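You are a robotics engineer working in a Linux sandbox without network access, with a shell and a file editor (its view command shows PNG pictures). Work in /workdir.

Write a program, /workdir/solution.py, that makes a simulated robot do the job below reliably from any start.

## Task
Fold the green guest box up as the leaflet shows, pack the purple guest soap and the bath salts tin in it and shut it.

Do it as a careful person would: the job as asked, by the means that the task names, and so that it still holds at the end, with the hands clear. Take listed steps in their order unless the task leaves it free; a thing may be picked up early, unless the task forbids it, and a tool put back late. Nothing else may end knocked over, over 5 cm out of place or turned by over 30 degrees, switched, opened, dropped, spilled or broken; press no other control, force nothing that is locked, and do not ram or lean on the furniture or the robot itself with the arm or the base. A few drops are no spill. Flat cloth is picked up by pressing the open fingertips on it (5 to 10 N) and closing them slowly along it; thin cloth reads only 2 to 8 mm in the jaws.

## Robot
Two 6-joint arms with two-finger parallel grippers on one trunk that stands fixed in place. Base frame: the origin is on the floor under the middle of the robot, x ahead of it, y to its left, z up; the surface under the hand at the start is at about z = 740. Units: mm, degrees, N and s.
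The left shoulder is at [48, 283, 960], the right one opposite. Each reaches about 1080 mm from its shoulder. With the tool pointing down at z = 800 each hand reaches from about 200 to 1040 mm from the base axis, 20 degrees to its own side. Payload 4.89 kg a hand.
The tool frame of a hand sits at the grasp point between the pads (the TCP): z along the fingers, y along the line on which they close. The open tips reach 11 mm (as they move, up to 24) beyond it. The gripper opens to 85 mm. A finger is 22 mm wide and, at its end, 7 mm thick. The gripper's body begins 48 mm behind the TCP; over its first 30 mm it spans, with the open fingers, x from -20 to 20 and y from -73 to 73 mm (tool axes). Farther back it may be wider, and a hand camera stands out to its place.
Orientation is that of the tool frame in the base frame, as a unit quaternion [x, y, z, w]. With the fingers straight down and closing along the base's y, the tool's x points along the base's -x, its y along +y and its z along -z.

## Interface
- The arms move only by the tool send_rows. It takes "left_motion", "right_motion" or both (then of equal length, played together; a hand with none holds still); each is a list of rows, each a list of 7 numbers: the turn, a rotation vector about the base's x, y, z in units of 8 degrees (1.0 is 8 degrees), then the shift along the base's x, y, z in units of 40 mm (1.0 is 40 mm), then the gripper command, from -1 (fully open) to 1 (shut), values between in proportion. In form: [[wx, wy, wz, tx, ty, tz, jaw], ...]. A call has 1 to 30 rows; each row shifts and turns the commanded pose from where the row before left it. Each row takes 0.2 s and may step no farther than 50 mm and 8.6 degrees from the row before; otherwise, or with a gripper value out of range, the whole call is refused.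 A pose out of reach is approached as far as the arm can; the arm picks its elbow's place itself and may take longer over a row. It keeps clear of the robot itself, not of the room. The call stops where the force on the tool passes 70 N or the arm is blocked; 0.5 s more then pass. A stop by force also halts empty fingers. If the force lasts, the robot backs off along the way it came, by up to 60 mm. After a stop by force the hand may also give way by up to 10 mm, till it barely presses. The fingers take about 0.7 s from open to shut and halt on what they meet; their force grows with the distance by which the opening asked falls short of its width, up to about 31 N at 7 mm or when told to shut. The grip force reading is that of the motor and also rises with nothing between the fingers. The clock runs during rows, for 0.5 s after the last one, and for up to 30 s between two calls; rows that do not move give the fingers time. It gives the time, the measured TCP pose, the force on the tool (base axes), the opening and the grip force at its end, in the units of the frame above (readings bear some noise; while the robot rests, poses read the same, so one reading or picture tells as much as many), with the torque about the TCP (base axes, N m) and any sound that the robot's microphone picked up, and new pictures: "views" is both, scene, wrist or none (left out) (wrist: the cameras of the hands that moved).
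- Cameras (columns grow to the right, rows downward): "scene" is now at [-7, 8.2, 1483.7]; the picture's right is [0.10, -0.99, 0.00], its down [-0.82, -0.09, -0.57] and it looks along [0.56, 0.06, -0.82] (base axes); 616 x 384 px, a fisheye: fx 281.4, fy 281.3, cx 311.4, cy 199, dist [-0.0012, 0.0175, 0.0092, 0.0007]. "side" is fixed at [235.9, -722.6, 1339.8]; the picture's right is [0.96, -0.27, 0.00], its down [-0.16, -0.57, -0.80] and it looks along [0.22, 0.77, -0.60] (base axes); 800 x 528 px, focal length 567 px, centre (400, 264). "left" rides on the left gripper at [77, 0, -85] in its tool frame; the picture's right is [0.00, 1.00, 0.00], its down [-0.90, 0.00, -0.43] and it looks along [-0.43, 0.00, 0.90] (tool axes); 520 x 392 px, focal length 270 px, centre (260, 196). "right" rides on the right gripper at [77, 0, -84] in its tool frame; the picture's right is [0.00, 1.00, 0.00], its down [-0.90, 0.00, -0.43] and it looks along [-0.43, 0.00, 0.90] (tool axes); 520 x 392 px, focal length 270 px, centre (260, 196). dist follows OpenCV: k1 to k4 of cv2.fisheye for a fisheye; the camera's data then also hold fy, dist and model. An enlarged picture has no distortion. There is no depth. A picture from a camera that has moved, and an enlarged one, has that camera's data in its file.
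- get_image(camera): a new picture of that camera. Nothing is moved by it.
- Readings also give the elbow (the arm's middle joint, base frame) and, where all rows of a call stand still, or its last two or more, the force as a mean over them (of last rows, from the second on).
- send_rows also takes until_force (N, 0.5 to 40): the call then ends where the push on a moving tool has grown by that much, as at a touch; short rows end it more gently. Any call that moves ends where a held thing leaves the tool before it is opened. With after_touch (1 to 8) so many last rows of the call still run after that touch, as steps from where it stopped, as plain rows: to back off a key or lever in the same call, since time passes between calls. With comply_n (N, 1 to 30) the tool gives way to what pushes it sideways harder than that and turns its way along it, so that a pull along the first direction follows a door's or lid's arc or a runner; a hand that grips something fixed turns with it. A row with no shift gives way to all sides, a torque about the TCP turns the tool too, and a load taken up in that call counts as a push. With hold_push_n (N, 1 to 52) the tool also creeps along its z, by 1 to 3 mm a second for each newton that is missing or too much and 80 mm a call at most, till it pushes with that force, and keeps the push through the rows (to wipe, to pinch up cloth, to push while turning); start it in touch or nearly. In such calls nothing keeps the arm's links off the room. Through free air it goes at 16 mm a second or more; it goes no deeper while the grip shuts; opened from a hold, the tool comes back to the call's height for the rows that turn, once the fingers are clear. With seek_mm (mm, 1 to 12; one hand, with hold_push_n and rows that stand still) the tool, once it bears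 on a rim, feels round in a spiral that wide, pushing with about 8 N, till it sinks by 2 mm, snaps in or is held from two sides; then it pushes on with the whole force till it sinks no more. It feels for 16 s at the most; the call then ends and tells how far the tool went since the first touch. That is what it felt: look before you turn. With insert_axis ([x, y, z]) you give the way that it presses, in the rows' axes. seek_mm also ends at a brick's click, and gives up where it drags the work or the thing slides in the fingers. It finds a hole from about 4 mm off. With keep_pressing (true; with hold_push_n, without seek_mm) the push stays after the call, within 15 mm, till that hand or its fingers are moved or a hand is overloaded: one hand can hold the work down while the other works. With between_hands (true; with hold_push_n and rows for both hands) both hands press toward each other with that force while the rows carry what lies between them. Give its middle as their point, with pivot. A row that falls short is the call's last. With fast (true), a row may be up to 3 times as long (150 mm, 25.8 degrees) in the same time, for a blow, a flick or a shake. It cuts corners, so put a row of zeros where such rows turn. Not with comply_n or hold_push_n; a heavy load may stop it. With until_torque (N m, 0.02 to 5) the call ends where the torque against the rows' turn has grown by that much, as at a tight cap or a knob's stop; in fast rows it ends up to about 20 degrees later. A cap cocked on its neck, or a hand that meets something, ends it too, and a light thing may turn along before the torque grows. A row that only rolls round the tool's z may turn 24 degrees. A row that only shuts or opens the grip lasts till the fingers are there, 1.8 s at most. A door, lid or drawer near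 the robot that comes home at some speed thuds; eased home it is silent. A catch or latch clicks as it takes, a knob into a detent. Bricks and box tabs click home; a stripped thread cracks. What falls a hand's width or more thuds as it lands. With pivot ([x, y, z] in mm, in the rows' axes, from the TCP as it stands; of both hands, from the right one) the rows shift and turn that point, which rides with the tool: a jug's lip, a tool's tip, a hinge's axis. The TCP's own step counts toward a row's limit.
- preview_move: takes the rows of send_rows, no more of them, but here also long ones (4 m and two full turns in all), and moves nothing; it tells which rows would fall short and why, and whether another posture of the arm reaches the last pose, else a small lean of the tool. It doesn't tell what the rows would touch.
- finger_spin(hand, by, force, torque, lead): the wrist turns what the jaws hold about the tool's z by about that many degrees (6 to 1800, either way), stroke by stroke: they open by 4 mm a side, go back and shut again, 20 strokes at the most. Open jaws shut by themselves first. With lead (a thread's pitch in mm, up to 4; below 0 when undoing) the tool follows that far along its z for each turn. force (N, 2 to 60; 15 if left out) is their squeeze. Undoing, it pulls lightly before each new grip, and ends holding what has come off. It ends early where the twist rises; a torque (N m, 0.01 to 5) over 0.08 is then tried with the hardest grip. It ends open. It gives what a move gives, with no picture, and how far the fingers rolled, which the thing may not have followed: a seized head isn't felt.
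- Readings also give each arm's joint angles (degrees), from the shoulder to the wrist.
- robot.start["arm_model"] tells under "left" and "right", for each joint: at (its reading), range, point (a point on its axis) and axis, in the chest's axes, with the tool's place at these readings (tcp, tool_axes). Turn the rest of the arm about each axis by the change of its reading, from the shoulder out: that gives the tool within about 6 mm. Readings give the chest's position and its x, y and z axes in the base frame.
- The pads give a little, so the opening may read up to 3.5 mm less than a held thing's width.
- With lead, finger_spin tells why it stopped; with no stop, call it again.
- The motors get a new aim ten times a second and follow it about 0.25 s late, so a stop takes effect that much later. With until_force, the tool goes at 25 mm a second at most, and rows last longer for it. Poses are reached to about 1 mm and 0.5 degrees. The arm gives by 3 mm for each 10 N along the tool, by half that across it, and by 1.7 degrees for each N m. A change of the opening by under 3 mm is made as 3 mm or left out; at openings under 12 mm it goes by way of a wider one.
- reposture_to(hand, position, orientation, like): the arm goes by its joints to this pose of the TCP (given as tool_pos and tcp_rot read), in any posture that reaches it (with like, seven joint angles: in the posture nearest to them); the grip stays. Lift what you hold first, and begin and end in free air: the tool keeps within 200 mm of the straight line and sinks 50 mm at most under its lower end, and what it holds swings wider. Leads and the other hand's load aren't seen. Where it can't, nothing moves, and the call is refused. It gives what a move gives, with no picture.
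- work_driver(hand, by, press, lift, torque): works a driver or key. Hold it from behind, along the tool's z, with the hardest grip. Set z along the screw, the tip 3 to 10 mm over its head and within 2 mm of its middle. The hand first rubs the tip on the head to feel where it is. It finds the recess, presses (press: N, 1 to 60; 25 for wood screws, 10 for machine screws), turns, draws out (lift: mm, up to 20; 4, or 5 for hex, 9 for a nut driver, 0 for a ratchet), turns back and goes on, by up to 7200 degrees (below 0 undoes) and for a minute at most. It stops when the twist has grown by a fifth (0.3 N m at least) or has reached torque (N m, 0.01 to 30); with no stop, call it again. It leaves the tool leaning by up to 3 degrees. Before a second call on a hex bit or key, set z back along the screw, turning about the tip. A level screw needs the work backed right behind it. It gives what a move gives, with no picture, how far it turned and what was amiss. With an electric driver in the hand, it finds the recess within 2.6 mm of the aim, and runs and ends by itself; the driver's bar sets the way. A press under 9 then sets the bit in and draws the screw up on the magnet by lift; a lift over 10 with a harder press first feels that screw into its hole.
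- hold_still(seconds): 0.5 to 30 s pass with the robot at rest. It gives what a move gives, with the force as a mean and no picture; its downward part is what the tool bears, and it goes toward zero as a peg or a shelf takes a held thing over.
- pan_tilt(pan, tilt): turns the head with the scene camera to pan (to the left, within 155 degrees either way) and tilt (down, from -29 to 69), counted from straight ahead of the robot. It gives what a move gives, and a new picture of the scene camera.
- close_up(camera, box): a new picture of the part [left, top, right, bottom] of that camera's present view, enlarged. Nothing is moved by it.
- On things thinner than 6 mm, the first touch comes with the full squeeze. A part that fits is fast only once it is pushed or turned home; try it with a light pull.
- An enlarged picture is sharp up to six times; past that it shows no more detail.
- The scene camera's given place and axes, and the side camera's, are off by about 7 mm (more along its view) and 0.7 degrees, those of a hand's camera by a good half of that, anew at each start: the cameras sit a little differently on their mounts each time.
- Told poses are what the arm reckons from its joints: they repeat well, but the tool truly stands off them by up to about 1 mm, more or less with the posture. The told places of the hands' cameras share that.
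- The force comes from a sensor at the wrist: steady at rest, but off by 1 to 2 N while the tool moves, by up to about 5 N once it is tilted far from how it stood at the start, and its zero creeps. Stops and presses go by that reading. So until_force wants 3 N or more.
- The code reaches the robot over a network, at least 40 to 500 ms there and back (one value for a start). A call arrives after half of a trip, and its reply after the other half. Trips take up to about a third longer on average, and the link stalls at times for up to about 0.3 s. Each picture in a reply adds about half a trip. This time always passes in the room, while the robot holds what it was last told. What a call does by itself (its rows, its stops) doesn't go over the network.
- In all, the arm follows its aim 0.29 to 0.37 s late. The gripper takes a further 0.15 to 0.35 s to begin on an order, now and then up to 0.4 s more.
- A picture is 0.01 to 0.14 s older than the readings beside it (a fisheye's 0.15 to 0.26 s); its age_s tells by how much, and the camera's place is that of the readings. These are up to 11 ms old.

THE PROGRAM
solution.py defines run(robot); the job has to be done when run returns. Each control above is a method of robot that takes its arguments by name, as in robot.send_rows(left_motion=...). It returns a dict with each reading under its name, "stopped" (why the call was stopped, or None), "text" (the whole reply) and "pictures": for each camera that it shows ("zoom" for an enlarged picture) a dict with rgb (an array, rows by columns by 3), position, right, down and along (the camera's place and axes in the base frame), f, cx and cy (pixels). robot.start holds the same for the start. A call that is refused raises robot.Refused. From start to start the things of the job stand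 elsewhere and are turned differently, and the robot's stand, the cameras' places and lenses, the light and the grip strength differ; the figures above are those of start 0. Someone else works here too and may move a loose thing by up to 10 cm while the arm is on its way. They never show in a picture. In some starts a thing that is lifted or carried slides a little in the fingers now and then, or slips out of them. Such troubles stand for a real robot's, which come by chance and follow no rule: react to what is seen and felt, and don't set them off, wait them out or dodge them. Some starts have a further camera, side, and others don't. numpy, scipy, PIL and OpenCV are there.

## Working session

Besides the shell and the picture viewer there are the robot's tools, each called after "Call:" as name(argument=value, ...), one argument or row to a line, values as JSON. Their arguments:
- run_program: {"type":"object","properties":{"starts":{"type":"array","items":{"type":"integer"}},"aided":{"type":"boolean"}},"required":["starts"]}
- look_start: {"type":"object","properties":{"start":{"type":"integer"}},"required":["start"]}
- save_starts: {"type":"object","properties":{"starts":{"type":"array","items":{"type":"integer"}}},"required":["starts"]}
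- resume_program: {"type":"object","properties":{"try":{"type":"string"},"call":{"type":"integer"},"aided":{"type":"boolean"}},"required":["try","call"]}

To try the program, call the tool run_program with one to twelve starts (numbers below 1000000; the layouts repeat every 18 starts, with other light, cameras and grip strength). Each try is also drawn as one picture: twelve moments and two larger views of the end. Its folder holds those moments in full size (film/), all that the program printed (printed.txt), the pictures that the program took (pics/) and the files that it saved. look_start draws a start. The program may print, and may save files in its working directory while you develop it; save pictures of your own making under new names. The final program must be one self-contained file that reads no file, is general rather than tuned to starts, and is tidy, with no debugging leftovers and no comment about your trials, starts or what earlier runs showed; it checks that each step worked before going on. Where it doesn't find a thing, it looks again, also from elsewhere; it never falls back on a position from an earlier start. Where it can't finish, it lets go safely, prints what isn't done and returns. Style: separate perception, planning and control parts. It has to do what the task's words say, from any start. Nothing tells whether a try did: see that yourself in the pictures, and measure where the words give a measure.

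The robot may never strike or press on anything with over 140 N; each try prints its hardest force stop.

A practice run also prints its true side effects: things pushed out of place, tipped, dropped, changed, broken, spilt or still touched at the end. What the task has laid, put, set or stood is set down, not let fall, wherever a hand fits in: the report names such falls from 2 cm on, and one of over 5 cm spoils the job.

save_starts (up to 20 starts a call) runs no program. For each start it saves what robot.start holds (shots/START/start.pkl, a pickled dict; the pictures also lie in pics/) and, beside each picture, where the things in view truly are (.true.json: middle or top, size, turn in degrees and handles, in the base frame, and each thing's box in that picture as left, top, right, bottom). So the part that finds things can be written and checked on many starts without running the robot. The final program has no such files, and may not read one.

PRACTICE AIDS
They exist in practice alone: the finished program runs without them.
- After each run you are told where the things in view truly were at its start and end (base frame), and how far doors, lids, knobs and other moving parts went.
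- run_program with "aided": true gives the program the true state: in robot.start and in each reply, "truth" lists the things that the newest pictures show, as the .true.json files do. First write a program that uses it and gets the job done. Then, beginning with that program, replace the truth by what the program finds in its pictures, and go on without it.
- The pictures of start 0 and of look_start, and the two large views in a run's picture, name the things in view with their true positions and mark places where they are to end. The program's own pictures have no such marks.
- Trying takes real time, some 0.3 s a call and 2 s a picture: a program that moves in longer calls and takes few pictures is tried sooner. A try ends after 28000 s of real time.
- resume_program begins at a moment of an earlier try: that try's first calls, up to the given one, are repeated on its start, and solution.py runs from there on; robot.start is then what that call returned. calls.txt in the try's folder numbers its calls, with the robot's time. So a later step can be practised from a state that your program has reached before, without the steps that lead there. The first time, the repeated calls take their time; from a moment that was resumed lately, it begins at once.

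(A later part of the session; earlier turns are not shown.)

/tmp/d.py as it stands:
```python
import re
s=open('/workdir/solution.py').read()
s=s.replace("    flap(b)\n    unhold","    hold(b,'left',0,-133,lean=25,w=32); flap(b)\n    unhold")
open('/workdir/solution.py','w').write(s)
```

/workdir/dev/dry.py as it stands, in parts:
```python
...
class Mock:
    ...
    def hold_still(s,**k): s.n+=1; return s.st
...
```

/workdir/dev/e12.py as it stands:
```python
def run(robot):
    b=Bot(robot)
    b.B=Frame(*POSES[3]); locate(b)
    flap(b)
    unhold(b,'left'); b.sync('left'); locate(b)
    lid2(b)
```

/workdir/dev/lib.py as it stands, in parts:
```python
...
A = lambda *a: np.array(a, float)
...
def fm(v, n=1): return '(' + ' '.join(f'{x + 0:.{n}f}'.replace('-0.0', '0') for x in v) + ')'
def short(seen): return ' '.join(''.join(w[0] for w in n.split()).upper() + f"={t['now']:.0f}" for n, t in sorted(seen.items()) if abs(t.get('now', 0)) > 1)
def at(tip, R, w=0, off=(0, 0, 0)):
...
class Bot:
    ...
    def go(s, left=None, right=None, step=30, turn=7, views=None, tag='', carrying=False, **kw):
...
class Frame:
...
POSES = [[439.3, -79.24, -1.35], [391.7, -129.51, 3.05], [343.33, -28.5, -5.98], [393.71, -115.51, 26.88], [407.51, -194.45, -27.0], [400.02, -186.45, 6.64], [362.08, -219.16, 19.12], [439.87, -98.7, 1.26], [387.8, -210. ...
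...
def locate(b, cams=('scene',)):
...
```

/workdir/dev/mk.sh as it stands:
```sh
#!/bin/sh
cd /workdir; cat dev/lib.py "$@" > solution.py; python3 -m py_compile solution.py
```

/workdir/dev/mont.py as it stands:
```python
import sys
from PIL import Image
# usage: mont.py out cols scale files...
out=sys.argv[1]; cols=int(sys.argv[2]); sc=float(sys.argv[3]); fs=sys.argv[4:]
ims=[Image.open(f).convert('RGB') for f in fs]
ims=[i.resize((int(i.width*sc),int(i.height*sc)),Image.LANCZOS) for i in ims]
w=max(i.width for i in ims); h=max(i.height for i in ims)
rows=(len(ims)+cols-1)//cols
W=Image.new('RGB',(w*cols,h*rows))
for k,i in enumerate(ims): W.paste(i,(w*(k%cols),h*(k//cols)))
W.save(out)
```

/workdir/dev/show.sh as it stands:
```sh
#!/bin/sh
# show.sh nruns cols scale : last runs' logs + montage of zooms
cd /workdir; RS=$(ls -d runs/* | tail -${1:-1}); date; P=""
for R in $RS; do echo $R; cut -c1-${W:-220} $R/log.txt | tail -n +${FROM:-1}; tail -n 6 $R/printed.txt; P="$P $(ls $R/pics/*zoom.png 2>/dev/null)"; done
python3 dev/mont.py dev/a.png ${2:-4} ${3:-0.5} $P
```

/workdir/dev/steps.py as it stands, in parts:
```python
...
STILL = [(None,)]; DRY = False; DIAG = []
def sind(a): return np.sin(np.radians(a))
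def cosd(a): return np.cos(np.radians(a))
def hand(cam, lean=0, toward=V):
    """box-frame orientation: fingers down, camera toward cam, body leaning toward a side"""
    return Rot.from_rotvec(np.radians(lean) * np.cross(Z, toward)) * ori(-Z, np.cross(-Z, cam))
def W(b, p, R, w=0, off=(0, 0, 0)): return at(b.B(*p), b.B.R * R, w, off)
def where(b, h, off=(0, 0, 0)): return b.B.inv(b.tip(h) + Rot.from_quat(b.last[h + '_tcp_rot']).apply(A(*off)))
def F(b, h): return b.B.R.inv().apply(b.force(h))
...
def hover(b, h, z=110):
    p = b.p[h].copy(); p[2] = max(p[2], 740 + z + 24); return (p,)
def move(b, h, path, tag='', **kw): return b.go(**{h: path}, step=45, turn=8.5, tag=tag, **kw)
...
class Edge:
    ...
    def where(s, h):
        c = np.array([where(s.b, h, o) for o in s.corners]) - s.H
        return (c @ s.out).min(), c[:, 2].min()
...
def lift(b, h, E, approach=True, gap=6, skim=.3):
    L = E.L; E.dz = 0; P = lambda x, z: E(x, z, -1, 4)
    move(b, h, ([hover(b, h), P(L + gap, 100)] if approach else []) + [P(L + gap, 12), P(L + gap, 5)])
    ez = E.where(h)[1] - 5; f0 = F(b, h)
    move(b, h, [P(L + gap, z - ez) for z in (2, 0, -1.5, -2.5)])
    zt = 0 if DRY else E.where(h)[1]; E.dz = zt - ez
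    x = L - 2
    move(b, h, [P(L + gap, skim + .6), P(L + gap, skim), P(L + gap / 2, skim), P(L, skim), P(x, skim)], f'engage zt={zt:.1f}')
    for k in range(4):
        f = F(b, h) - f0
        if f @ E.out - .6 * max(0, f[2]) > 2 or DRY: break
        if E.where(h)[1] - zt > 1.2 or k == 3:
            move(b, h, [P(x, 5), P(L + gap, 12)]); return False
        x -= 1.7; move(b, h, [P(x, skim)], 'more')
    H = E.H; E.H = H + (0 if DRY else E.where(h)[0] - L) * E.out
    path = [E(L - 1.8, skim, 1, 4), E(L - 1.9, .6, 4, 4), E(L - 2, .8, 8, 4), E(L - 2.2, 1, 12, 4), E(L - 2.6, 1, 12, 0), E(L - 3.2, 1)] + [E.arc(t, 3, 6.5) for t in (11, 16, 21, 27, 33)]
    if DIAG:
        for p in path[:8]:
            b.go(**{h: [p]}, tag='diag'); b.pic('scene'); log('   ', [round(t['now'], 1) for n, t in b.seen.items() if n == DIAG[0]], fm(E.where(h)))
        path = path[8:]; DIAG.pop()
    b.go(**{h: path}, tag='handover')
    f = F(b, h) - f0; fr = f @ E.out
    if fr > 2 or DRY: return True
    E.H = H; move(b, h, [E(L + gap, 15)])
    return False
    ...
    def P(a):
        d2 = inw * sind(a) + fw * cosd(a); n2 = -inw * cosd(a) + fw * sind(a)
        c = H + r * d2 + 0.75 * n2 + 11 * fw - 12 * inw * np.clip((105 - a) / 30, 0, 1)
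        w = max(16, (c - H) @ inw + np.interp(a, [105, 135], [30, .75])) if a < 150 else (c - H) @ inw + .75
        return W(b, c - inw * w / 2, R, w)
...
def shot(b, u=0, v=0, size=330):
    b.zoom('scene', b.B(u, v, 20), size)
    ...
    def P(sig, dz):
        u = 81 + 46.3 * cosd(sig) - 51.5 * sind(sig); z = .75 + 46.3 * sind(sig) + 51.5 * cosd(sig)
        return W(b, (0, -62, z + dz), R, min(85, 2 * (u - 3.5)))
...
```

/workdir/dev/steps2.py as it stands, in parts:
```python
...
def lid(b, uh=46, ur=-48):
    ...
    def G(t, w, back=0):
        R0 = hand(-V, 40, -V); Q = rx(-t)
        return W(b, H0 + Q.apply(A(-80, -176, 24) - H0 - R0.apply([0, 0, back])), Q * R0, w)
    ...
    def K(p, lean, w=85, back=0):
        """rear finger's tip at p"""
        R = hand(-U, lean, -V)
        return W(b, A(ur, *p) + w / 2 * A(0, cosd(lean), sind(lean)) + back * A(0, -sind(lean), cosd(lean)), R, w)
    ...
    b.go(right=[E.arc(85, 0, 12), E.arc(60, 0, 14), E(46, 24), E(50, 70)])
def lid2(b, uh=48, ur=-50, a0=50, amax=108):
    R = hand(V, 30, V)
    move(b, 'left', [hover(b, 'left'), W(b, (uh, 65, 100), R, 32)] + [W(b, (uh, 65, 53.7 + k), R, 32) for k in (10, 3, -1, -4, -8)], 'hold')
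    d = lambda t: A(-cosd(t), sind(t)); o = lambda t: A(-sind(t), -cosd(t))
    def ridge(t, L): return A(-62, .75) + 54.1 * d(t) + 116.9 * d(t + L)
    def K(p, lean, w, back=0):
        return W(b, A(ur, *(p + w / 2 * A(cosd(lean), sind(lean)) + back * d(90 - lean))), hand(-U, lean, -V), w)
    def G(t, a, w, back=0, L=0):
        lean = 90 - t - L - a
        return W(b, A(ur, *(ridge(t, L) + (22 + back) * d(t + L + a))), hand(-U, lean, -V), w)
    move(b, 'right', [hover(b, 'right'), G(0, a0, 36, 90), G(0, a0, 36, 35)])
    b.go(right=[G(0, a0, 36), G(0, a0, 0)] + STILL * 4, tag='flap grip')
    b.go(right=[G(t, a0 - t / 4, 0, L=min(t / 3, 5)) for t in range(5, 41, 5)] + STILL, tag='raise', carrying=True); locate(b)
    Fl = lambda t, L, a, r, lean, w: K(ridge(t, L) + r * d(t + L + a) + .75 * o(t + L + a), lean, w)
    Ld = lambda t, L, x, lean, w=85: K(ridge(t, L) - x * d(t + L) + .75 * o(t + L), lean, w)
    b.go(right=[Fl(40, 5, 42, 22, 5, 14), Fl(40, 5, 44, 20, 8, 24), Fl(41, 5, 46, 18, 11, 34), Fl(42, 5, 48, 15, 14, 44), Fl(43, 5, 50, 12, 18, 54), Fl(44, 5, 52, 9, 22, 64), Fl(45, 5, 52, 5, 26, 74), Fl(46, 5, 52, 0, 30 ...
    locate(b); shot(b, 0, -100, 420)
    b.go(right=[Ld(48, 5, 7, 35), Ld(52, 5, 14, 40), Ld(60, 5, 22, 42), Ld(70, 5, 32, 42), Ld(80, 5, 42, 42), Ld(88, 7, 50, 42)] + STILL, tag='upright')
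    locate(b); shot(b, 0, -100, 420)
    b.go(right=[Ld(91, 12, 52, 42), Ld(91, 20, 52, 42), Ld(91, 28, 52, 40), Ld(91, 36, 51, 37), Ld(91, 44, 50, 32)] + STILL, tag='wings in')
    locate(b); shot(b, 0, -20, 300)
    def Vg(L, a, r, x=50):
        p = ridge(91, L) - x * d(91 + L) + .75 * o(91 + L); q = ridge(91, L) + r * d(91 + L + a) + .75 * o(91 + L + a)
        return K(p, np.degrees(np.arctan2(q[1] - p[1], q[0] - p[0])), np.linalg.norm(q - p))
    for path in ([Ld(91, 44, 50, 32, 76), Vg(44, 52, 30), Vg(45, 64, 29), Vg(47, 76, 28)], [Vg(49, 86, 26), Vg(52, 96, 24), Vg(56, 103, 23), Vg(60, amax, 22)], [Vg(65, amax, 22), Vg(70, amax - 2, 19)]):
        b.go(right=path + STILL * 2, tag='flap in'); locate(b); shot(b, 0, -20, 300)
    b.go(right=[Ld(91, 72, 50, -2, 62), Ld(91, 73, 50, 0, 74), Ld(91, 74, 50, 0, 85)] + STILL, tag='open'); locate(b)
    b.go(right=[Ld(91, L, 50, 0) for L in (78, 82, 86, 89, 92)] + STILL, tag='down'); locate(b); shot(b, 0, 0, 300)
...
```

View /workdir/dev/a.png

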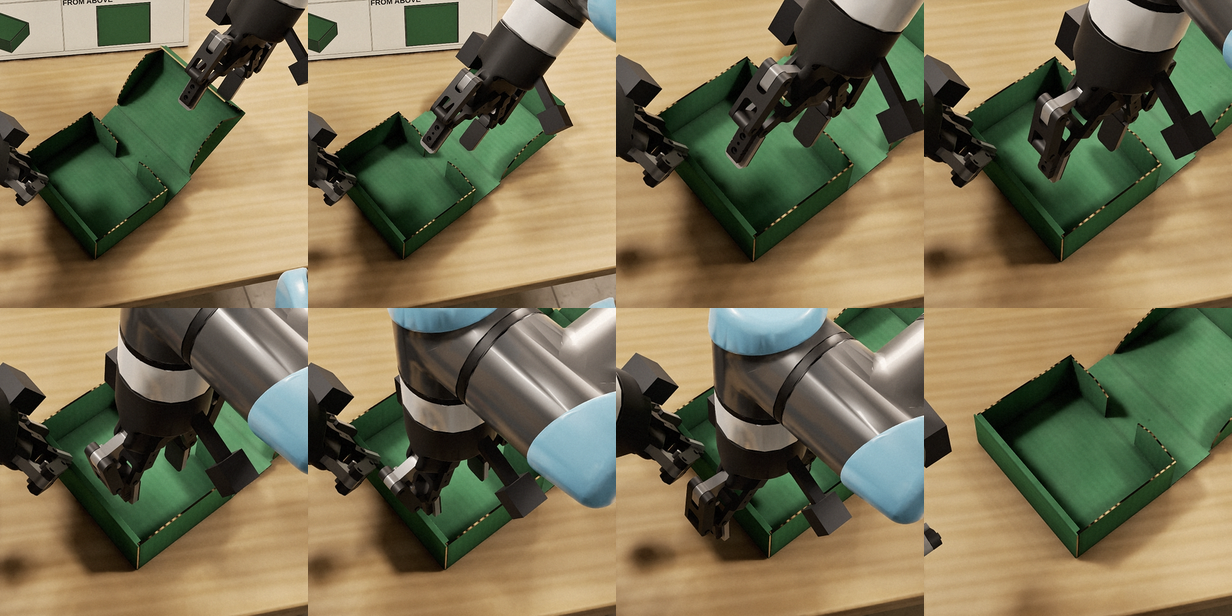

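```bash
cd /workdir
python3 - <<'EOF'
s=open('dev/steps2.py').read()
a=s.index("    b.go(right=[G(t, a0 - t / 4"); e=s.index("    b.go(right=[Ld(91, 12")
s=s[:a]+'''    b.go(right=[G(t, a0 - t / 3.5, 0) for t in range(5, 91, 6)] + STILL, tag='raise', carrying=True); locate(b)
    b.go(right=[G(t, a0 - t / 3.5, 0) for t in range(82, 27, -6)] + [G(28, 42, 40), G(28, 42, 85)] + STILL * 2, tag='lower'); locate(b)
    Ld = lambda t, L, x, lean, w=85: K(ridge(t, L) - x * d(t + L) + .75 * o(t + L), lean, w)
    b.go(right=[Ld(19, 0, -30, 32), Ld(17, 0, -12, 42), Ld(17, 0, 4, 50), Ld(18, 0, 14, 54)] + STILL, tag='straddle')
    locate(b); shot(b, 0, -100, 420)
    b.go(right=[Ld(26, 0, 14, 54), Ld(34, 0, 15, 54), Ld(42, 0, 17, 52), Ld(52, 0, 21, 49), Ld(62, 0, 26, 46), Ld(72, 0, 33, 44), Ld(82, 0, 42, 42), Ld(88, 5, 50, 42)] + STILL, tag='upright')
    locate(b); shot(b, 0, -100, 420)
'''+s[e:]
open('dev/steps2.py','w').write(s)
s=open('dev/steps.py').read()
a=s.index("    for k in range(4):\n        f = F(b, h) - f0"); e=s.index("    path = [E(L - 1.8")
s=s[:a]+'''    for k in range(5):
        f = F(b, h) - f0; fr = f @ E.out
        if fr - .6 * max(0, f[2]) > 4.5 and fr > 6 or DRY: break
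        if E.where(h)[1] - zt > 1.4 or k == 4:
            move(b, h, [P(x, 5), P(L + gap, 12)]); return False
        x -= np.clip((8 - fr) / 2.5, .6, 2); move(b, h, [P(x, skim)], 'more')
    H = E.H; E.H = H + (x - L + 1.8) * E.out
'''+s[e:]
open('dev/steps.py','w').write(s)
s=open('dev/lib.py').read()
s=s.replace("if abs(t.get('now', 0)) > 1)","if abs(t.get('now', 0)) > 1 and n not in QUIET)").replace("def short(","QUIET = set()\ndef short(")
open('dev/lib.py','w').write(s)
EOF
sed -i "s/^    b=Bot(robot)/    b=Bot(robot); QUIET.update(['front wall','inner wall','wall top','left back ear','right back ear','right front ear','left front ear'])/" dev/e12.py
./dev/mk.sh dev/steps.py dev/steps2.py dev/e12.py; python3 /tmp/d.py; V=1 python3 dev/dry.py 3 0;  ./dev/mk.sh dev/steps.py dev/steps2.py dev/e12.py
```

```text
3 t=69 joint 26 #46 left j2; arms 13 #44 link/link2; leaflet 67 #6 right link; table 33 #14 right link;
   arms #37:13(link/link2) #39:13(link/link) #42:13(link/link) #44:13(link/link2) #46:21(link/link2)
0 t=68 joint 14 #15 right j2; arms -18 #2 w3/cam; leaflet 99 #12 left cam; table 33 #14 right link;
   arms #2:-18(w3/cam) #37:13(link/link2) #39:13(link/link) #42:13(link/link) #44:13(link/link2) #46:21(link/link2)
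```

Call:
resume_program(
  try="023_start3",
  call=147,
  aided=true,
)

```text
start 3: the program ran to its end; ended at 323 s after 53 calls; force stops 0; side effects: guest box lid is still touched; guest box flap is still touched; picture: runs/025_start3/film.png
truly, at the start (base frame, mm): green guest box middle [394.0, -115.0, 741.0], turned -153.0 degrees; purple guest soap middle [441.0, 224.0, 754.0], turned 47.0 degrees; green guest box inside top [394.0, -117.0, 742.0], turned -153.0 degrees; bath salts tin middle [374.0, 293.0, 754.0], turned 36.0 degrees; guest box leaflet middle [745.0, -129.0, 873.0], turned -95.0 degrees; red soap tray middle [407.0, 258.0, 745.0], turned 44.0 degrees; green guest box left lid wing middle [561.0, -230.0, 741.0], turned to 0.0 degrees (shut 90.0, open 0.0); green guest box left back ear middle [530.0, -146.0, 741.0], turned to 0.0 degrees (shut 90.0, open 0.0); green guest box left front ear middle [450.0, 13.0, 741.0], turned to -0.0 degrees (shut 90.0, open 0.0); green guest box lid middle [473.0, -271.0, 741.0], turned to -0.0 degrees (shut 90.0, open 0.0); green guest box lid flap middle [509.0, -344.0, 741.0], turned to -0.0 degrees (shut 90.0, open 0.0); green guest box left side middle [490.0, -67.0, 741.0], turned to -0.0 degrees (shut 90.0, open 0.0); green guest box back wall middle [434.0, -195.0, 741.0], turned to -0.0 degrees (shut 90.0, open 0.0); green guest box inner wall middle [327.0, 16.0, 741.0], turned to -0.0 degrees (shut 90.0, open 0.0); green guest box right lid wing middle [387.0, -318.0, 741.0], turned to 0.0 degrees (shut 90.0, open 0.0); green guest box wall top middle [340.0, -10.0, 741.0], turned to -0.0 degrees (shut 90.0, open 0.0)
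truly, at the end (base frame, mm): green guest box middle [350.0, -351.0, 797.0], turned -76.0 degrees; purple guest soap middle [441.0, 224.0, 754.0], turned 47.0 degrees; green guest box inside top [352.0, -350.0, 797.0], turned -76.0 degrees; bath salts tin middle [374.0, 293.0, 754.0], turned 36.0 degrees; green guest box lid flap middle [428.0, -331.0, 899.0], turned to 1.8 degrees (shut 90.0, open 0.0); green guest box right lid wing middle [425.0, -411.0, 822.0], turned to 90.9 degrees (shut 90.0, open 0.0); green guest box wall top middle [374.0, -345.0, 874.0], turned to 87.5 degrees (shut 90.0, open 0.0); green guest box lid middle [426.0, -332.0, 818.0], turned to 68.3 degrees (shut 90.0, open 0.0); green guest box front wall middle [349.0, -351.0, 865.0], turned to 89.5 degrees (shut 90.0, open 0.0); green guest box right side middle [394.0, -423.0, 809.0], turned to 89.8 degrees (shut 90.0, open 0.0); green guest box right back ear middle [411.0, -389.0, 754.0], turned to 89.4 degrees (shut 90.0, open 0.0); green guest box left lid wing middle [388.0, -264.0, 821.0], turned to 98.2 degrees (shut 90.0, open 0.0); green guest box back wall middle [400.0, -338.0, 750.0], turned to 85.6 degrees (shut 90.0, open 0.0); green guest box left side middle [354.0, -267.0, 808.0], turned to 91.1 degrees (shut 90.0, open 0.0); green guest box left back ear middle [385.0, -289.0, 753.0], turned to 89.5 degrees (shut 90.0, open 0.0); red soap tray middle [407.0, 258.0, 745.0], turned 44.0 degrees
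truly, parts that move: green guest box left lid wing turns from 90 (shut) to 0 (open) degrees: 0 at the start, 0 to 99 on the way, 98.2 at the end; green guest box left back ear turns from 90 (shut) to 0 (open) degrees: 0 at the start, 0 to 89.5 on the way, 89.5 at the end; green guest box left front ear turns from 90 (shut) to 0 (open) degrees: -0 at the start, -0 to 90.9 on the way, 89.6 at the end; green guest box lid turns from 90 (shut) to 0 (open) degrees: -0 at the start, -0.1 to 93.7 on the way, 68.3 at the end; green guest box lid flap turns from 90 (shut) to 0 (open) degrees: -0 at the start, -48.7 to 100.9 on the way, 1.8 at the end; green guest box left side turns from 90 (shut) to 0 (open) degrees: -0 at the start, -0 to 91.4 on the way, 91.1 at the end; green guest box back wall turns from 90 (shut) to 0 (open) degrees: -0 at the start, -0 to 90.2 on the way, 85.6 at the end; green guest box inner wall turns from 90 (shut) to 0 (open) degrees: -0 at the start, -0 to 91.7 on the way, 91.7 at the end
```

```bash
cd /workdir; W=200 dev/show.sh 1 4 0.5
```

```text
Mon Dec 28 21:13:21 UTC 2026
runs/025_start3
#1 LOC moved (-1.1 -0.7) 0.7 LLW=99 LS=91 RLW=92 RS=91
#4 engage zt=0.5 t245 R(-0.1 -291.5 1.3) e(0 -1.8 0.2) F(-0 -5 0) w24.0 
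#5 more t246 R(0.0 -291.4 1.3) e(0.1 -2.9 0.2) F(-2 -7 1) w24.4 
#6 handover t249 R(1.4 -283.3 25.3) e(1.3 -2.9 1.8) F(1 -8 4) w24.0 
#7 over t251 R(-0.1 -239.7 38.5) e(-0.1 -0.9 -0.2) F(0 -2 0) w24.0 
#8 over ANG LLW=99 LS=91 LF=101 RLW=92 RS=91
#11 LOC moved (-0.1 0.9) -0.1 LLW=99 LS=91 LF=51 RLW=92 RS=91
#12 hold t259 L(48.3 63.3 54.4) e(0.3 -1.4 8.5) F(-1 -1 22) w32.8 
#14 flap grip t265 R(-49.9 -246.8 17.6) e(0.1 0.2 0.0) F(0 3 1) w2.0 
#15 raise t269 R(-50.4 -56.6 192.3) e(-0.3 -0.4 0.4) F(0 -1 1) w2.0 
#16 LOC moved (0.1 -0.2) -0.2 BW=83 LLW=99 LS=91 L=8 LF=22 RLW=92 RS=90
#17 lower t273 R(-50.4 -220.8 101.8) e(-0.3 -0.3 0.2) F(-0 0 -0) w84.7 
#18 LOC moved (0.0 0) 0.0 LLW=99 LS=91 LF=42 RLW=92 RS=90
#19 straddle t276 R(-50.8 -186.8 82.9) e(-0.8 -0.3 0) F(-0 0 -1) w84.7 
#20 LOC moved (-0.1 0.0) -0.0 BW=29 LLW=99 LS=91 LF=42 RLW=92
#22 upright t279 R(-50.2 -30.1 150.4) e(-0.2 -0.6 0.3) F(-0 -0 -1) w85.1 
#23 LOC moved (0.1 0) 0.0 LLW=99 LS=91 L=6 LF=42 RLW=92 RS=90
#25 wings in t282 R(-49.4 12.3 133.6) e(0.6 -8.2 8.1) F(-6 -18 20) 5d w87.1 
#26 LOC moved (0.9 4.3) -2.1 LLW=99 LS=91 L=24 LF=36 RLW=92 RS=90
#28 flap in t285 R(-50.2 15.9 120.5) e(-0.2 -0.7 5.2) F(-2 -0 15) 2d w84.5 
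#29 LOC moved (0.5 0.8) -0.5 LLW=99 LS=91 L=32 LF=45 RLW=92 RS=90
#31 flap in t288 R(-50.5 19.4 102.5) e(0.1 -0.1 4.6) F(-2 -1 12) 2d w82.5 
#32 LOC moved (-0.1 -0.2) 0.1 LLW=99 LS=91 L=49 LF=51 RLW=92 RS=90
#34 flap in t290 R(-50.5 25.9 90.1) e(0.1 0.1 5.0) F(0 1 13) 2d w84.0 
#35 LOC moved (-0.2 -0.3) -0.4 BW=84 LLW=99 LS=91 L=59 LF=46 RLW=92 RS=90
#37 open t292 R(-50.7 45.2 72.9) e(-0.7 -0.6 0) F(0 -0 1) w85.1 stopped in row 4 (left hand): the held thing left the tool; the co
#38 open t294 L(43.2 63.0 46.0) e(-0.3 0 0.4) F(0 -1 2) w30.8 R(-50.7 45.2 73.3) e(0.0 0.0 0.4) F(0 -0 1) w85.1 
#39 LOC moved (-1.6 -13.1) -3.3 BW=90 LLW=99 LS=91 L=76 LF=-18 RLW=92 RS=90
#40 down t296 R(-49.7 47.5 54.4) e(0.3 -0.7 2.1) F(-0 -1 6) w85.6 
#41 LOC moved (-0.1 -8.5) -1.7 BW=88 LLW=98 LS=91 L=93 LF=-35 RLW=92 RS=90
#43 press t300 R(-51.1 54.2 52.8) e(0.5 -0.9 3.5) F(-1 -2 11) w85.6 
#44 LOC moved (0.0 0.0) 0.0 BW=88 LLW=98 LS=91 L=94 LF=-49 RLW=92 RS=90
#46 LOC moved (-1.2 5.8) -5.0 LLW=98 LS=91 L=56 LF=-4 RLW=92 RS=90
#50 LOC moved (-99.1 -205.7) 89.6 BW=86 LLW=98 LS=91 L=68 LF=2 RLW=91 RS=90 ('TILT', 66)
#52 LOC moved (0.1 0.6) 0.2 BW=86 LLW=98 LS=91 L=68 LF=2 RLW=91 RS=90 ('TILT', 66)
```

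View /workdir/dev/a.png

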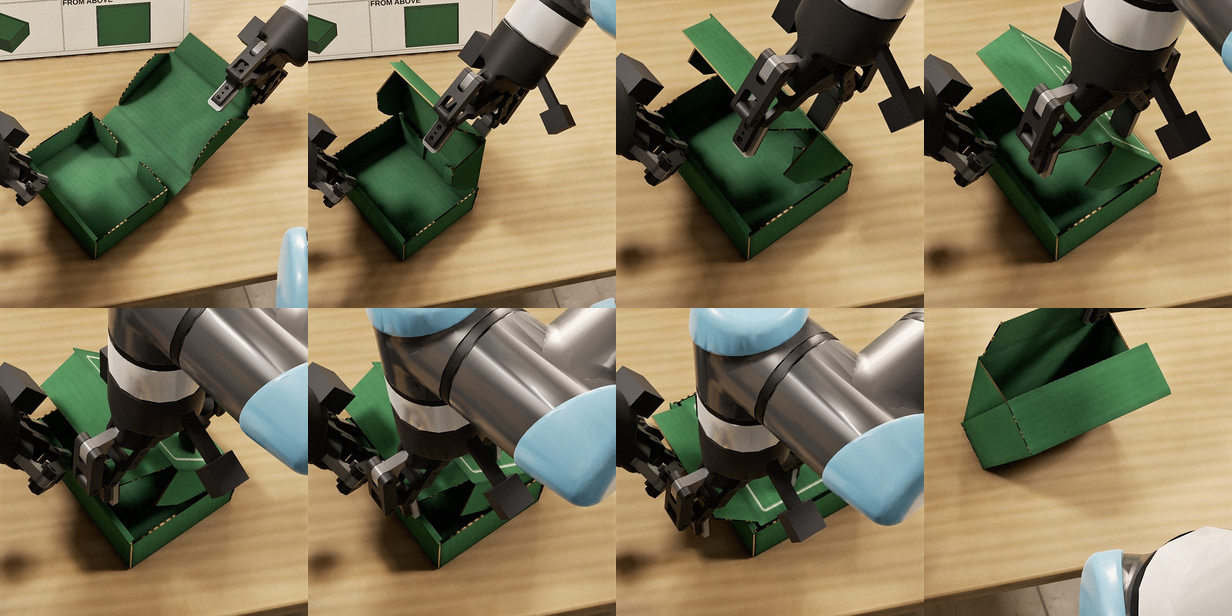

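```bash
cd /workdir
python3 - <<'EOF'
s=open('dev/steps2.py').read()
a=s.index("def lid2")
s=s[:a]+'''d2 = lambda t: A(-cosd(t), sind(t))
o2 = lambda t: A(-sind(t), -cosd(t))
def ridge(t, L): return A(-62, .75) + 54.1 * d2(t) + 116.9 * d2(t + L)
def lid2(b, uh=48, ur=-50, a0=52, amax=108, part=0):
    R = hand(V, 30, V); d, o = d2, o2
    def K(p, lean, w, back=0):
        return W(b, A(ur, *(p + w / 2 * A(cosd(lean), sind(lean)) + back * d(90 - lean))), hand(-U, lean, -V), w)
    def G(t, a, w, back=0, L=0):
        lean = 90 - t - L - a
        return W(b, A(ur, *(ridge(t, L) + (22 + back) * d(t + L + a))), hand(-U, lean, -V), w)
    Ld = lambda t, L, x, lean, w=85: K(ridge(t, L) - x * d(t + L) + .75 * o(t + L), lean, w)
    if part == 0:
        move(b, 'left', [hover(b, 'left'), W(b, (uh, 65, 100), R, 32)] + [W(b, (uh, 65, 53.7 + k), R, 32) for k in (10, 3, -1, -4, -8)], 'hold')
        move(b, 'right', [hover(b, 'right'), G(0, a0, 36, 90), G(0, a0, 36, 35)])
        b.go(right=[G(0, a0, 36), G(0, a0, 0)] + STILL * 4, tag='flap grip')
        b.go(right=[G(t, a0 - t / 4, 0) for t in range(5, 91, 6)] + [G(t, a0 - t / 4, 0) for t in range(82, 27, -6)], tag='raise', carrying=True)
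        b.go(right=[G(28, 45, 40), G(28, 45, 85)] + STILL * 2 + [Ld(19, 0, -30, 32), Ld(17, 0, -12, 42), Ld(17, 0, 4, 50), Ld(18, 0, 14, 54)] + STILL, tag='straddle')
    b.go(right=[Ld(26, 0, 14, 54), Ld(34, 0, 15, 54), Ld(42, 0, 17, 52), Ld(52, 0, 20, 49), Ld(62, 0, 23, 46), Ld(72, 0, 26, 44), Ld(82, 0, 29, 42), Ld(88, 5, 32, 42),
                Ld(91, 12, 33, 42), Ld(91, 20, 34, 42), Ld(91, 28, 34, 40), Ld(91, 36, 34, 37), Ld(91, 43, 34, 33)] + STILL, tag='wings in')
    locate(b); shot(b, 0, -20, 300)
    def Vg(L, a, r, x=34):
        p = ridge(91, L) - x * d(91 + L) + .75 * o(91 + L); q = ridge(91, L) + r * d(91 + L + a) + .75 * o(91 + L + a)
        return K(p, np.degrees(np.arctan2(q[1] - p[1], q[0] - p[0])), np.linalg.norm(q - p))
    for path in ([Ld(91, 43, 34, 32, 74), Ld(91, 43, 34, 32, 64), Vg(44, 48, 29), Vg(45, 62, 27), Vg(47, 76, 25)], [Vg(49, 86, 23), Vg(52, 96, 21), Vg(56, 103, 19), Vg(60, amax, 18)], [Vg(65, amax, 17), Vg(70, amax - 2, 16)]):
        b.go(right=path + STILL * 2, tag='flap in'); locate(b); shot(b, 0, -20, 300)
        if abs(F(b, 'right')).max() > 10: return
    b.go(right=[Ld(91, 72, 34, -4, 46), Ld(91, 73, 34, 0, 56), Ld(91, 74, 34, 0, 66)] + STILL, tag='open'); locate(b)
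    b.go(right=[Ld(91, L, 34, 0, 66) for L in (78, 82, 86, 89, 92)] + STILL, tag='down'); locate(b); shot(b, 0, 0, 300)
    p = b.p['right']
    b.go(right=[(p - 3 * Z,)] + STILL * 10, tag='press'); locate(b)
    b.go(right=[(p + k * Z,) for k in (0, 3, 6, 10, 20, 40, 80)]); locate(b)
    p = b.p['left']
    move(b, 'left', [(p + 6 * Z, None, 36), (p + 16 * Z,), W(b, (uh, 110, 90), R, 36)]); locate(b); shot(b, 0, 0, 300)
    b.r.hold_still(seconds=5); locate(b)
'''
open('dev/steps2.py','w').write(s)
EOF
cat > dev/e13.py <<'EOF'
def run(robot):
    b=Bot(robot); QUIET.update(['front wall','inner wall','wall top','left back ear','right back ear','right front ear','left front ear'])
    b.B=Frame(*POSES[3]); locate(b)
    lid2(b, part=1)
EOF
./dev/mk.sh dev/steps.py dev/steps2.py dev/e12.py; python3 /tmp/d.py; V=1 python3 dev/dry.py 3;  ./dev/mk.sh dev/steps.py dev/steps2.py dev/e13.py; sed -n 163,168p runs/025_start3/calls.txt
```

```text
3 t=62 joint 26 #38 left j2; arms 12 #34 link/link; leaflet 67 #6 right link; table 36 #14 right link;
   arms #26:23(link/link2) #29:13(link/link2) #31:13(link/link) #34:12(link/link) #36:13(link/link) #38:24(link/link2)
163 269.3 s get_image
164 273.1 s send_rows
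165 273.3 s get_image
166 275.9 s send_rows
167 276.1 s get_image
168 276.5 s close_up
```

Call:
resume_program(
  try="025_start3",
  call=166,
  aided=true,
)

```text
start 3: the program ran to its end; ended at 290 s after 13 calls; force stops 0; side effects: guest box front is still touched; guest box roll is still touched; guest box lid is still touched; guest box flap is still touched; picture: runs/026_start3/film.png
truly, at the start (base frame, mm): green guest box middle [394.0, -115.0, 741.0], turned -153.0 degrees; purple guest soap middle [441.0, 224.0, 754.0], turned 47.0 degrees; green guest box inside top [394.0, -117.0, 742.0], turned -153.0 degrees; bath salts tin middle [374.0, 293.0, 754.0], turned 36.0 degrees; guest box leaflet middle [745.0, -129.0, 873.0], turned -95.0 degrees; red soap tray middle [407.0, 258.0, 745.0], turned 44.0 degrees; green guest box left lid wing middle [561.0, -230.0, 741.0], turned to 0.0 degrees (shut 90.0, open 0.0); green guest box left back ear middle [530.0, -146.0, 741.0], turned to 0.0 degrees (shut 90.0, open 0.0); green guest box left front ear middle [450.0, 13.0, 741.0], turned to -0.0 degrees (shut 90.0, open 0.0); green guest box lid middle [473.0, -271.0, 741.0], turned to -0.0 degrees (shut 90.0, open 0.0); green guest box lid flap middle [509.0, -344.0, 741.0], turned to -0.0 degrees (shut 90.0, open 0.0); green guest box left side middle [490.0, -67.0, 741.0], turned to -0.0 degrees (shut 90.0, open 0.0); green guest box back wall middle [434.0, -195.0, 741.0], turned to -0.0 degrees (shut 90.0, open 0.0); green guest box inner wall middle [327.0, 16.0, 741.0], turned to -0.0 degrees (shut 90.0, open 0.0); green guest box right lid wing middle [387.0, -318.0, 741.0], turned to 0.0 degrees (shut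 90.0, open 0.0); green guest box wall top middle [340.0, -10.0, 741.0], turned to -0.0 degrees (shut 90.0, open 0.0)
truly, at the end (base frame, mm): green guest box middle [393.0, -116.0, 741.0], turned -153.0 degrees; purple guest soap middle [441.0, 224.0, 754.0], turned 47.0 degrees; bath salts tin middle [374.0, 293.0, 754.0], turned 36.0 degrees; green guest box wall top middle [365.0, -63.0, 795.0], turned to 87.7 degrees (shut 90.0, open 0.0); green guest box lid flap middle [370.0, -71.0, 825.0], turned to 86.8 degrees (shut 90.0, open 0.0); green guest box front wall middle [364.0, -61.0, 768.0], turned to 89.5 degrees (shut 90.0, open 0.0); green guest box inner wall middle [367.0, -65.0, 769.0], turned to 91.6 degrees (shut 90.0, open 0.0); green guest box right lid wing middle [325.0, -153.0, 803.0], turned to 91.5 degrees (shut 90.0, open 0.0); green guest box lid middle [399.0, -128.0, 820.0], turned to 69.0 degrees (shut 90.0, open 0.0); green guest box left lid wing middle [460.0, -84.0, 803.0], turned to 98.7 degrees (shut 90.0, open 0.0); green guest box right front ear middle [319.0, -87.0, 768.0], turned to 89.6 degrees (shut 90.0, open 0.0); green guest box right side middle [321.0, -153.0, 768.0], turned to 89.9 degrees (shut 90.0, open 0.0); green guest box left side middle [464.0, -79.0, 768.0], turned to 91.2 degrees (shut 90.0, open 0.0); green guest box right back ear middle [374.0, -193.0, 768.0], turned to 89.4 degrees (shut 90.0, open 0.0); green guest box back wall middle [422.0, -173.0, 768.0], turned to 85.6 degrees (shut 90.0, open 0.0); green guest box left back ear middle [466.0, -146.0, 767.0], turned to 89.5 degrees (shut 90.0, open 0.0)
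truly, parts that move: green guest box left lid wing turns from 90 (shut) to 0 (open) degrees: 0 at the start, 0 to 99 on the way, 98.7 at the end; green guest box left back ear turns from 90 (shut) to 0 (open) degrees: 0 at the start, 0 to 90 on the way, 89.5 at the end; green guest box left front ear turns from 90 (shut) to 0 (open) degrees: -0 at the start, -0 to 89.8 on the way, 89.6 at the end; green guest box lid turns from 90 (shut) to 0 (open) degrees: -0 at the start, -0.1 to 69 on the way, 69 at the end; green guest box lid flap turns from 90 (shut) to 0 (open) degrees: -0 at the start, -0 to 100.9 on the way, 86.8 at the end; green guest box left side turns from 90 (shut) to 0 (open) degrees: -0 at the start, -0 to 91.4 on the way, 91.2 at the end; green guest box back wall turns from 90 (shut) to 0 (open) degrees: -0 at the start, -0 to 90.5 on the way, 85.6 at the end; green guest box inner wall turns from 90 (shut) to 0 (open) degrees: -0 at the start, -0 to 91.6 on the way, 91.6 at the end
```

```bash
cd /workdir; W=200 dev/show.sh 1 3 0.6
```

```text
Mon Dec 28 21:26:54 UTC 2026
runs/026_start3
#1 LOC moved (-1.1 0.1) 0.4 BW=29 LLW=99 LS=91 LF=42 RLW=92
#2 wings in t280 R(-48.8 31.8 138.7) e(1.1 0.2 0.5) F(0 -0 -0) w85.1 
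#3 LOC moved (0.1 -0.1) 0.0 BW=90 LLW=99 LS=91 L=43 LF=42 RLW=92 RS=90
#5 flap in t283 R(-48.8 23.5 116.1) e(1.2 0.1 0.7) F(-0 1 1) w48.0 
#6 LOC moved (0.0 0) 0.0 LLW=99 LS=91 L=49 LF=69 RLW=92 RS=90
#8 flap in t286 R(-49.0 28.3 95.7) e(0.9 0.1 0.9) F(2 1 2) w33.7 
#9 LOC moved (0 0.0) -0.0 BW=85 LLW=99 LS=91 L=67 LF=89 RLW=92 RS=90
#11 flap in t289 R(-48.7 32.0 89.1) e(1.2 -1.6 9.0) F(-6 -8 25) w37.2 
#12 LOC moved (0.0 0.0) 0.0 BW=86 LLW=99 LS=91 L=69 LF=87 RLW=92 RS=90
```

View /workdir/dev/a.png

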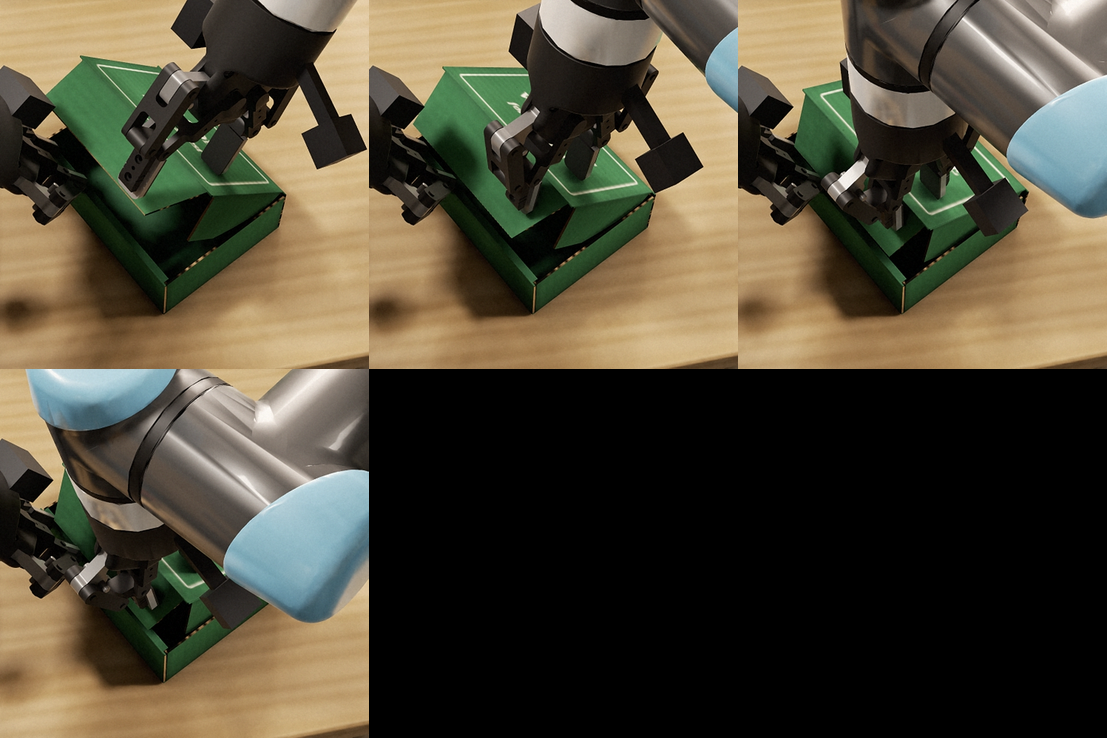

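```bash
cd /workdir
python3 - <<'EOF'
s=open('dev/steps2.py').read()
a=s.index("    def Vg(L, a, r, x=34)"); e=s.index("    p = b.p['right']\n    b.go(right=[(p - 3 * Z,)] + STILL * 10")
s=s[:a]+'''    def Vg(t, psi, a, r=29, w=57):
        th = 180 - psi; c = ridge(t, th - t); q = c + r * d(th + a) + .75 * o(th + a)
        lean = psi - np.degrees(np.arcsin((c + .75 * o(th) - q) @ o(th) / w))
        return K(q - w * A(cosd(lean), sind(lean)), lean, w)
    for path in ([Ld(91, 43, 34, 32, 74), Ld(91, 43, 34, 32, 64), Vg(90, 45, 46), Vg(89, 44, 60), Vg(87, 42, 74), Vg(86, 40, 85), Vg(85.5, 37, 95), Vg(85.5, 33, 102), Vg(85.5, 29, 105)], [Vg(85.5, 25, 105, 28), Vg(85.5, 21, 105, 26), Vg(85.5, 17, 102, 22)]):
        b.go(right=path + STILL, tag='flap in'); locate(b); shot(b, 0, -20, 300)
        if abs(F(b, 'right')).max() > 10: return
    b.go(right=[Ld(86, 78, 52, -2, 68), Ld(86, 79, 52, 0, 78), Ld(86, 80, 52, 0, 85)] + STILL, tag='open'); locate(b)
    b.go(right=[Ld(88, L, 50, 0) for L in (82, 86, 89, 92, 94)] + STILL, tag='down'); locate(b); shot(b, 0, 0, 300)
'''+s[e:]
open('dev/steps2.py','w').write(s)
EOF
./dev/mk.sh dev/steps.py dev/steps2.py dev/e12.py; python3 /tmp/d.py; V=1 python3 dev/dry.py 3; grep -v LOC /tmp/dry/log.txt | tail -6;  ./dev/mk.sh dev/steps.py dev/steps2.py dev/e13.py
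```

```text
3 t=61 joint 26 #35 left j2; arms 13 #33 link/link2; leaflet 67 #6 right link; table 36 #14 right link;
   arms #26:15(link/link2) #28:14(link/link) #31:14(link/link) #33:13(link/link2) #35:22(link/link2)
#17 wings in t45 R(-50.0 31.6 138.1) e(0 0 0.0) F(0 0 0) w85.0 
#20 flap in t48 R(-50.0 15.3 84.2) e(0 0 0.0) F(0 0 0) w57.0 
#23 flap in t49 R(-50.0 19.9 70.1) e(0 0 0.0) F(0 0 0) w57.0 
#26 open t51 R(-50.0 39.5 71.1) e(0 0 0.0) F(0 0 0) w85.0 
#28 down t53 R(-50.0 45.5 53.2) e(0 0 0.0) F(0 0 0) w85.0 
#31 press t56 R(-50.0 45.5 50.2) e(0 0 0.0) F(0 0 0) w85.0 
```

Call:
resume_program(
  try="025_start3",
  call=166,
  aided=true,
)

```text
start 3: the program ran to its end; ended at 306 s after 24 calls; force stops 0; side effects: none; picture: runs/027_start3/film.png
truly, at the start (base frame, mm): green guest box middle [394.0, -115.0, 741.0], turned -153.0 degrees; purple guest soap middle [441.0, 224.0, 754.0], turned 47.0 degrees; green guest box inside top [394.0, -117.0, 742.0], turned -153.0 degrees; bath salts tin middle [374.0, 293.0, 754.0], turned 36.0 degrees; guest box leaflet middle [745.0, -129.0, 873.0], turned -95.0 degrees; red soap tray middle [407.0, 258.0, 745.0], turned 44.0 degrees; green guest box left lid wing middle [561.0, -230.0, 741.0], turned to 0.0 degrees (shut 90.0, open 0.0); green guest box left back ear middle [530.0, -146.0, 741.0], turned to 0.0 degrees (shut 90.0, open 0.0); green guest box left front ear middle [450.0, 13.0, 741.0], turned to -0.0 degrees (shut 90.0, open 0.0); green guest box lid middle [473.0, -271.0, 741.0], turned to -0.0 degrees (shut 90.0, open 0.0); green guest box lid flap middle [509.0, -344.0, 741.0], turned to -0.0 degrees (shut 90.0, open 0.0); green guest box left side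 middle [490.0, -67.0, 741.0], turned to -0.0 degrees (shut 90.0, open 0.0); green guest box back wall middle [434.0, -195.0, 741.0], turned to -0.0 degrees (shut 90.0, open 0.0); green guest box inner wall middle [327.0, 16.0, 741.0], turned to -0.0 degrees (shut 90.0, open 0.0); green guest box right lid wing middle [387.0, -318.0, 741.0], turned to 0.0 degrees (shut 90.0, open 0.0); green guest box wall top middle [340.0, -10.0, 741.0], turned to -0.0 degrees (shut 90.0, open 0.0)
truly, at the end (base frame, mm): green guest box middle [393.0, -116.0, 741.0], turned -153.0 degrees; purple guest soap middle [441.0, 224.0, 754.0], turned 47.0 degrees; bath salts tin middle [374.0, 293.0, 754.0], turned 36.0 degrees; green guest box wall top middle [365.0, -63.0, 795.0], turned to 87.7 degrees (shut 90.0, open 0.0); green guest box front wall middle [364.0, -61.0, 768.0], turned to 89.5 degrees (shut 90.0, open 0.0); green guest box inner wall middle [367.0, -65.0, 769.0], turned to 91.6 degrees (shut 90.0, open 0.0); green guest box lid flap middle [368.0, -68.0, 766.0], turned to 84.9 degrees (shut 90.0, open 0.0); green guest box lid middle [395.0, -121.0, 792.0], turned to 95.0 degrees (shut 90.0, open 0.0); green guest box right front ear middle [319.0, -87.0, 768.0], turned to 89.6 degrees (shut 90.0, open 0.0); green guest box right lid wing middle [326.0, -154.0, 772.0], turned to 90.8 degrees (shut 90.0, open 0.0); green guest box right side middle [321.0, -153.0, 768.0], turned to 89.9 degrees (shut 90.0, open 0.0); green guest box left lid wing middle [461.0, -85.0, 772.0], turned to 98.4 degrees (shut 90.0, open 0.0); green guest box left side middle [464.0, -79.0, 768.0], turned to 91.2 degrees (shut 90.0, open 0.0); green guest box right back ear middle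 [374.0, -193.0, 768.0], turned to 89.5 degrees (shut 90.0, open 0.0); green guest box back wall middle [422.0, -172.0, 768.0], turned to 87.9 degrees (shut 90.0, open 0.0); green guest box left back ear middle [466.0, -146.0, 767.0], turned to 89.6 degrees (shut 90.0, open 0.0)
truly, parts that move: green guest box left lid wing turns from 90 (shut) to 0 (open) degrees: 0 at the start, 0 to 98.9 on the way, 98.4 at the end; green guest box left back ear turns from 90 (shut) to 0 (open) degrees: 0 at the start, 0 to 90 on the way, 89.6 at the end; green guest box left front ear turns from 90 (shut) to 0 (open) degrees: -0 at the start, -0 to -0 on the way, -0 at the end; green guest box lid turns from 90 (shut) to 0 (open) degrees: -0 at the start, -0.1 to 95 on the way, 95 at the end; green guest box lid flap turns from 90 (shut) to 0 (open) degrees: -0 at the start, -0 to 101.2 on the way, 84.9 at the end; green guest box left side turns from 90 (shut) to 0 (open) degrees: -0 at the start, -0 to 91.3 on the way, 91.2 at the end; green guest box back wall turns from 90 (shut) to 0 (open) degrees: -0 at the start, -0 to 90.5 on the way, 87.9 at the end; green guest box inner wall turns from 90 (shut) to 0 (open) degrees: -0 at the start, -0 to 91.6 on the way, 91.6 at the end
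```

```bash
cd /workdir; W=200 dev/show.sh 1 3 0.6
```

```text
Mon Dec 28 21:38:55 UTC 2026
runs/027_start3
#1 LOC moved (-1.1 0.0) 0.4 BW=29 LLW=99 LS=91 LF=42 RLW=92 RS=90
#2 wings in t280 R(-49.0 31.5 138.6) e(0.9 0 0.4) F(0 -0 0) w85.1 
#3 LOC moved (0.0 0.0) 0.0 BW=90 LLW=99 LS=91 L=43 LF=42 RLW=92 RS=90
#5 flap in t284 R(-49.2 16.0 85.1) e(0.7 0.7 0.9) F(0 1 2) w57.6 
#6 LOC moved (0.0 0.0) 0.0 BW=85 LLW=99 LS=91 L=66 LF=101 RLW=91 RS=90
#8 flap in t286 R(-49.4 20.4 71.1) e(0.6 0.5 0.7) F(1 2 3) w58.1 
#9 LOC moved (0.0 0.0) 0.0 BW=86 LLW=98 LS=91 L=75 LF=101 RLW=91 RS=90
#11 open t288 R(-49.3 39.3 71.4) e(0.7 -0.2 0.2) F(1 -1 1) w85.1 
#12 LOC moved (0.0 0.0) 0.0 BW=90 LLW=98 LS=91 L=75 LF=99 RLW=91 RS=90
#13 down t291 R(-49.3 45.0 53.5) e(0.7 -0.5 0.2) F(0 -0 1) w85.1 
#14 LOC moved (0.0 0.0) 0.0 BW=88 LLW=98 LS=91 L=94 LF=86 RLW=91 RS=90
#16 press t294 R(-49.5 45.0 52.1) e(0.5 -0.4 1.8) F(-0 -0 5) w85.1 
#17 LOC moved (0.0 0.0) 0.0 BW=88 LLW=98 LS=91 L=95 LF=85 RLW=91 RS=90
#19 LOC moved (0.0 0.0) 0.0 BW=88 LLW=98 LS=91 L=95 LF=85 RLW=91 RS=90
#21 LOC moved (0.0 0.0) 0.0 BW=88 LLW=98 LS=91 L=95 LF=85 RLW=91 RS=90
#23 LOC moved (0.0 0.0) 0.0 BW=88 LLW=98 LS=91 L=95 LF=85 RLW=91 RS=90
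```

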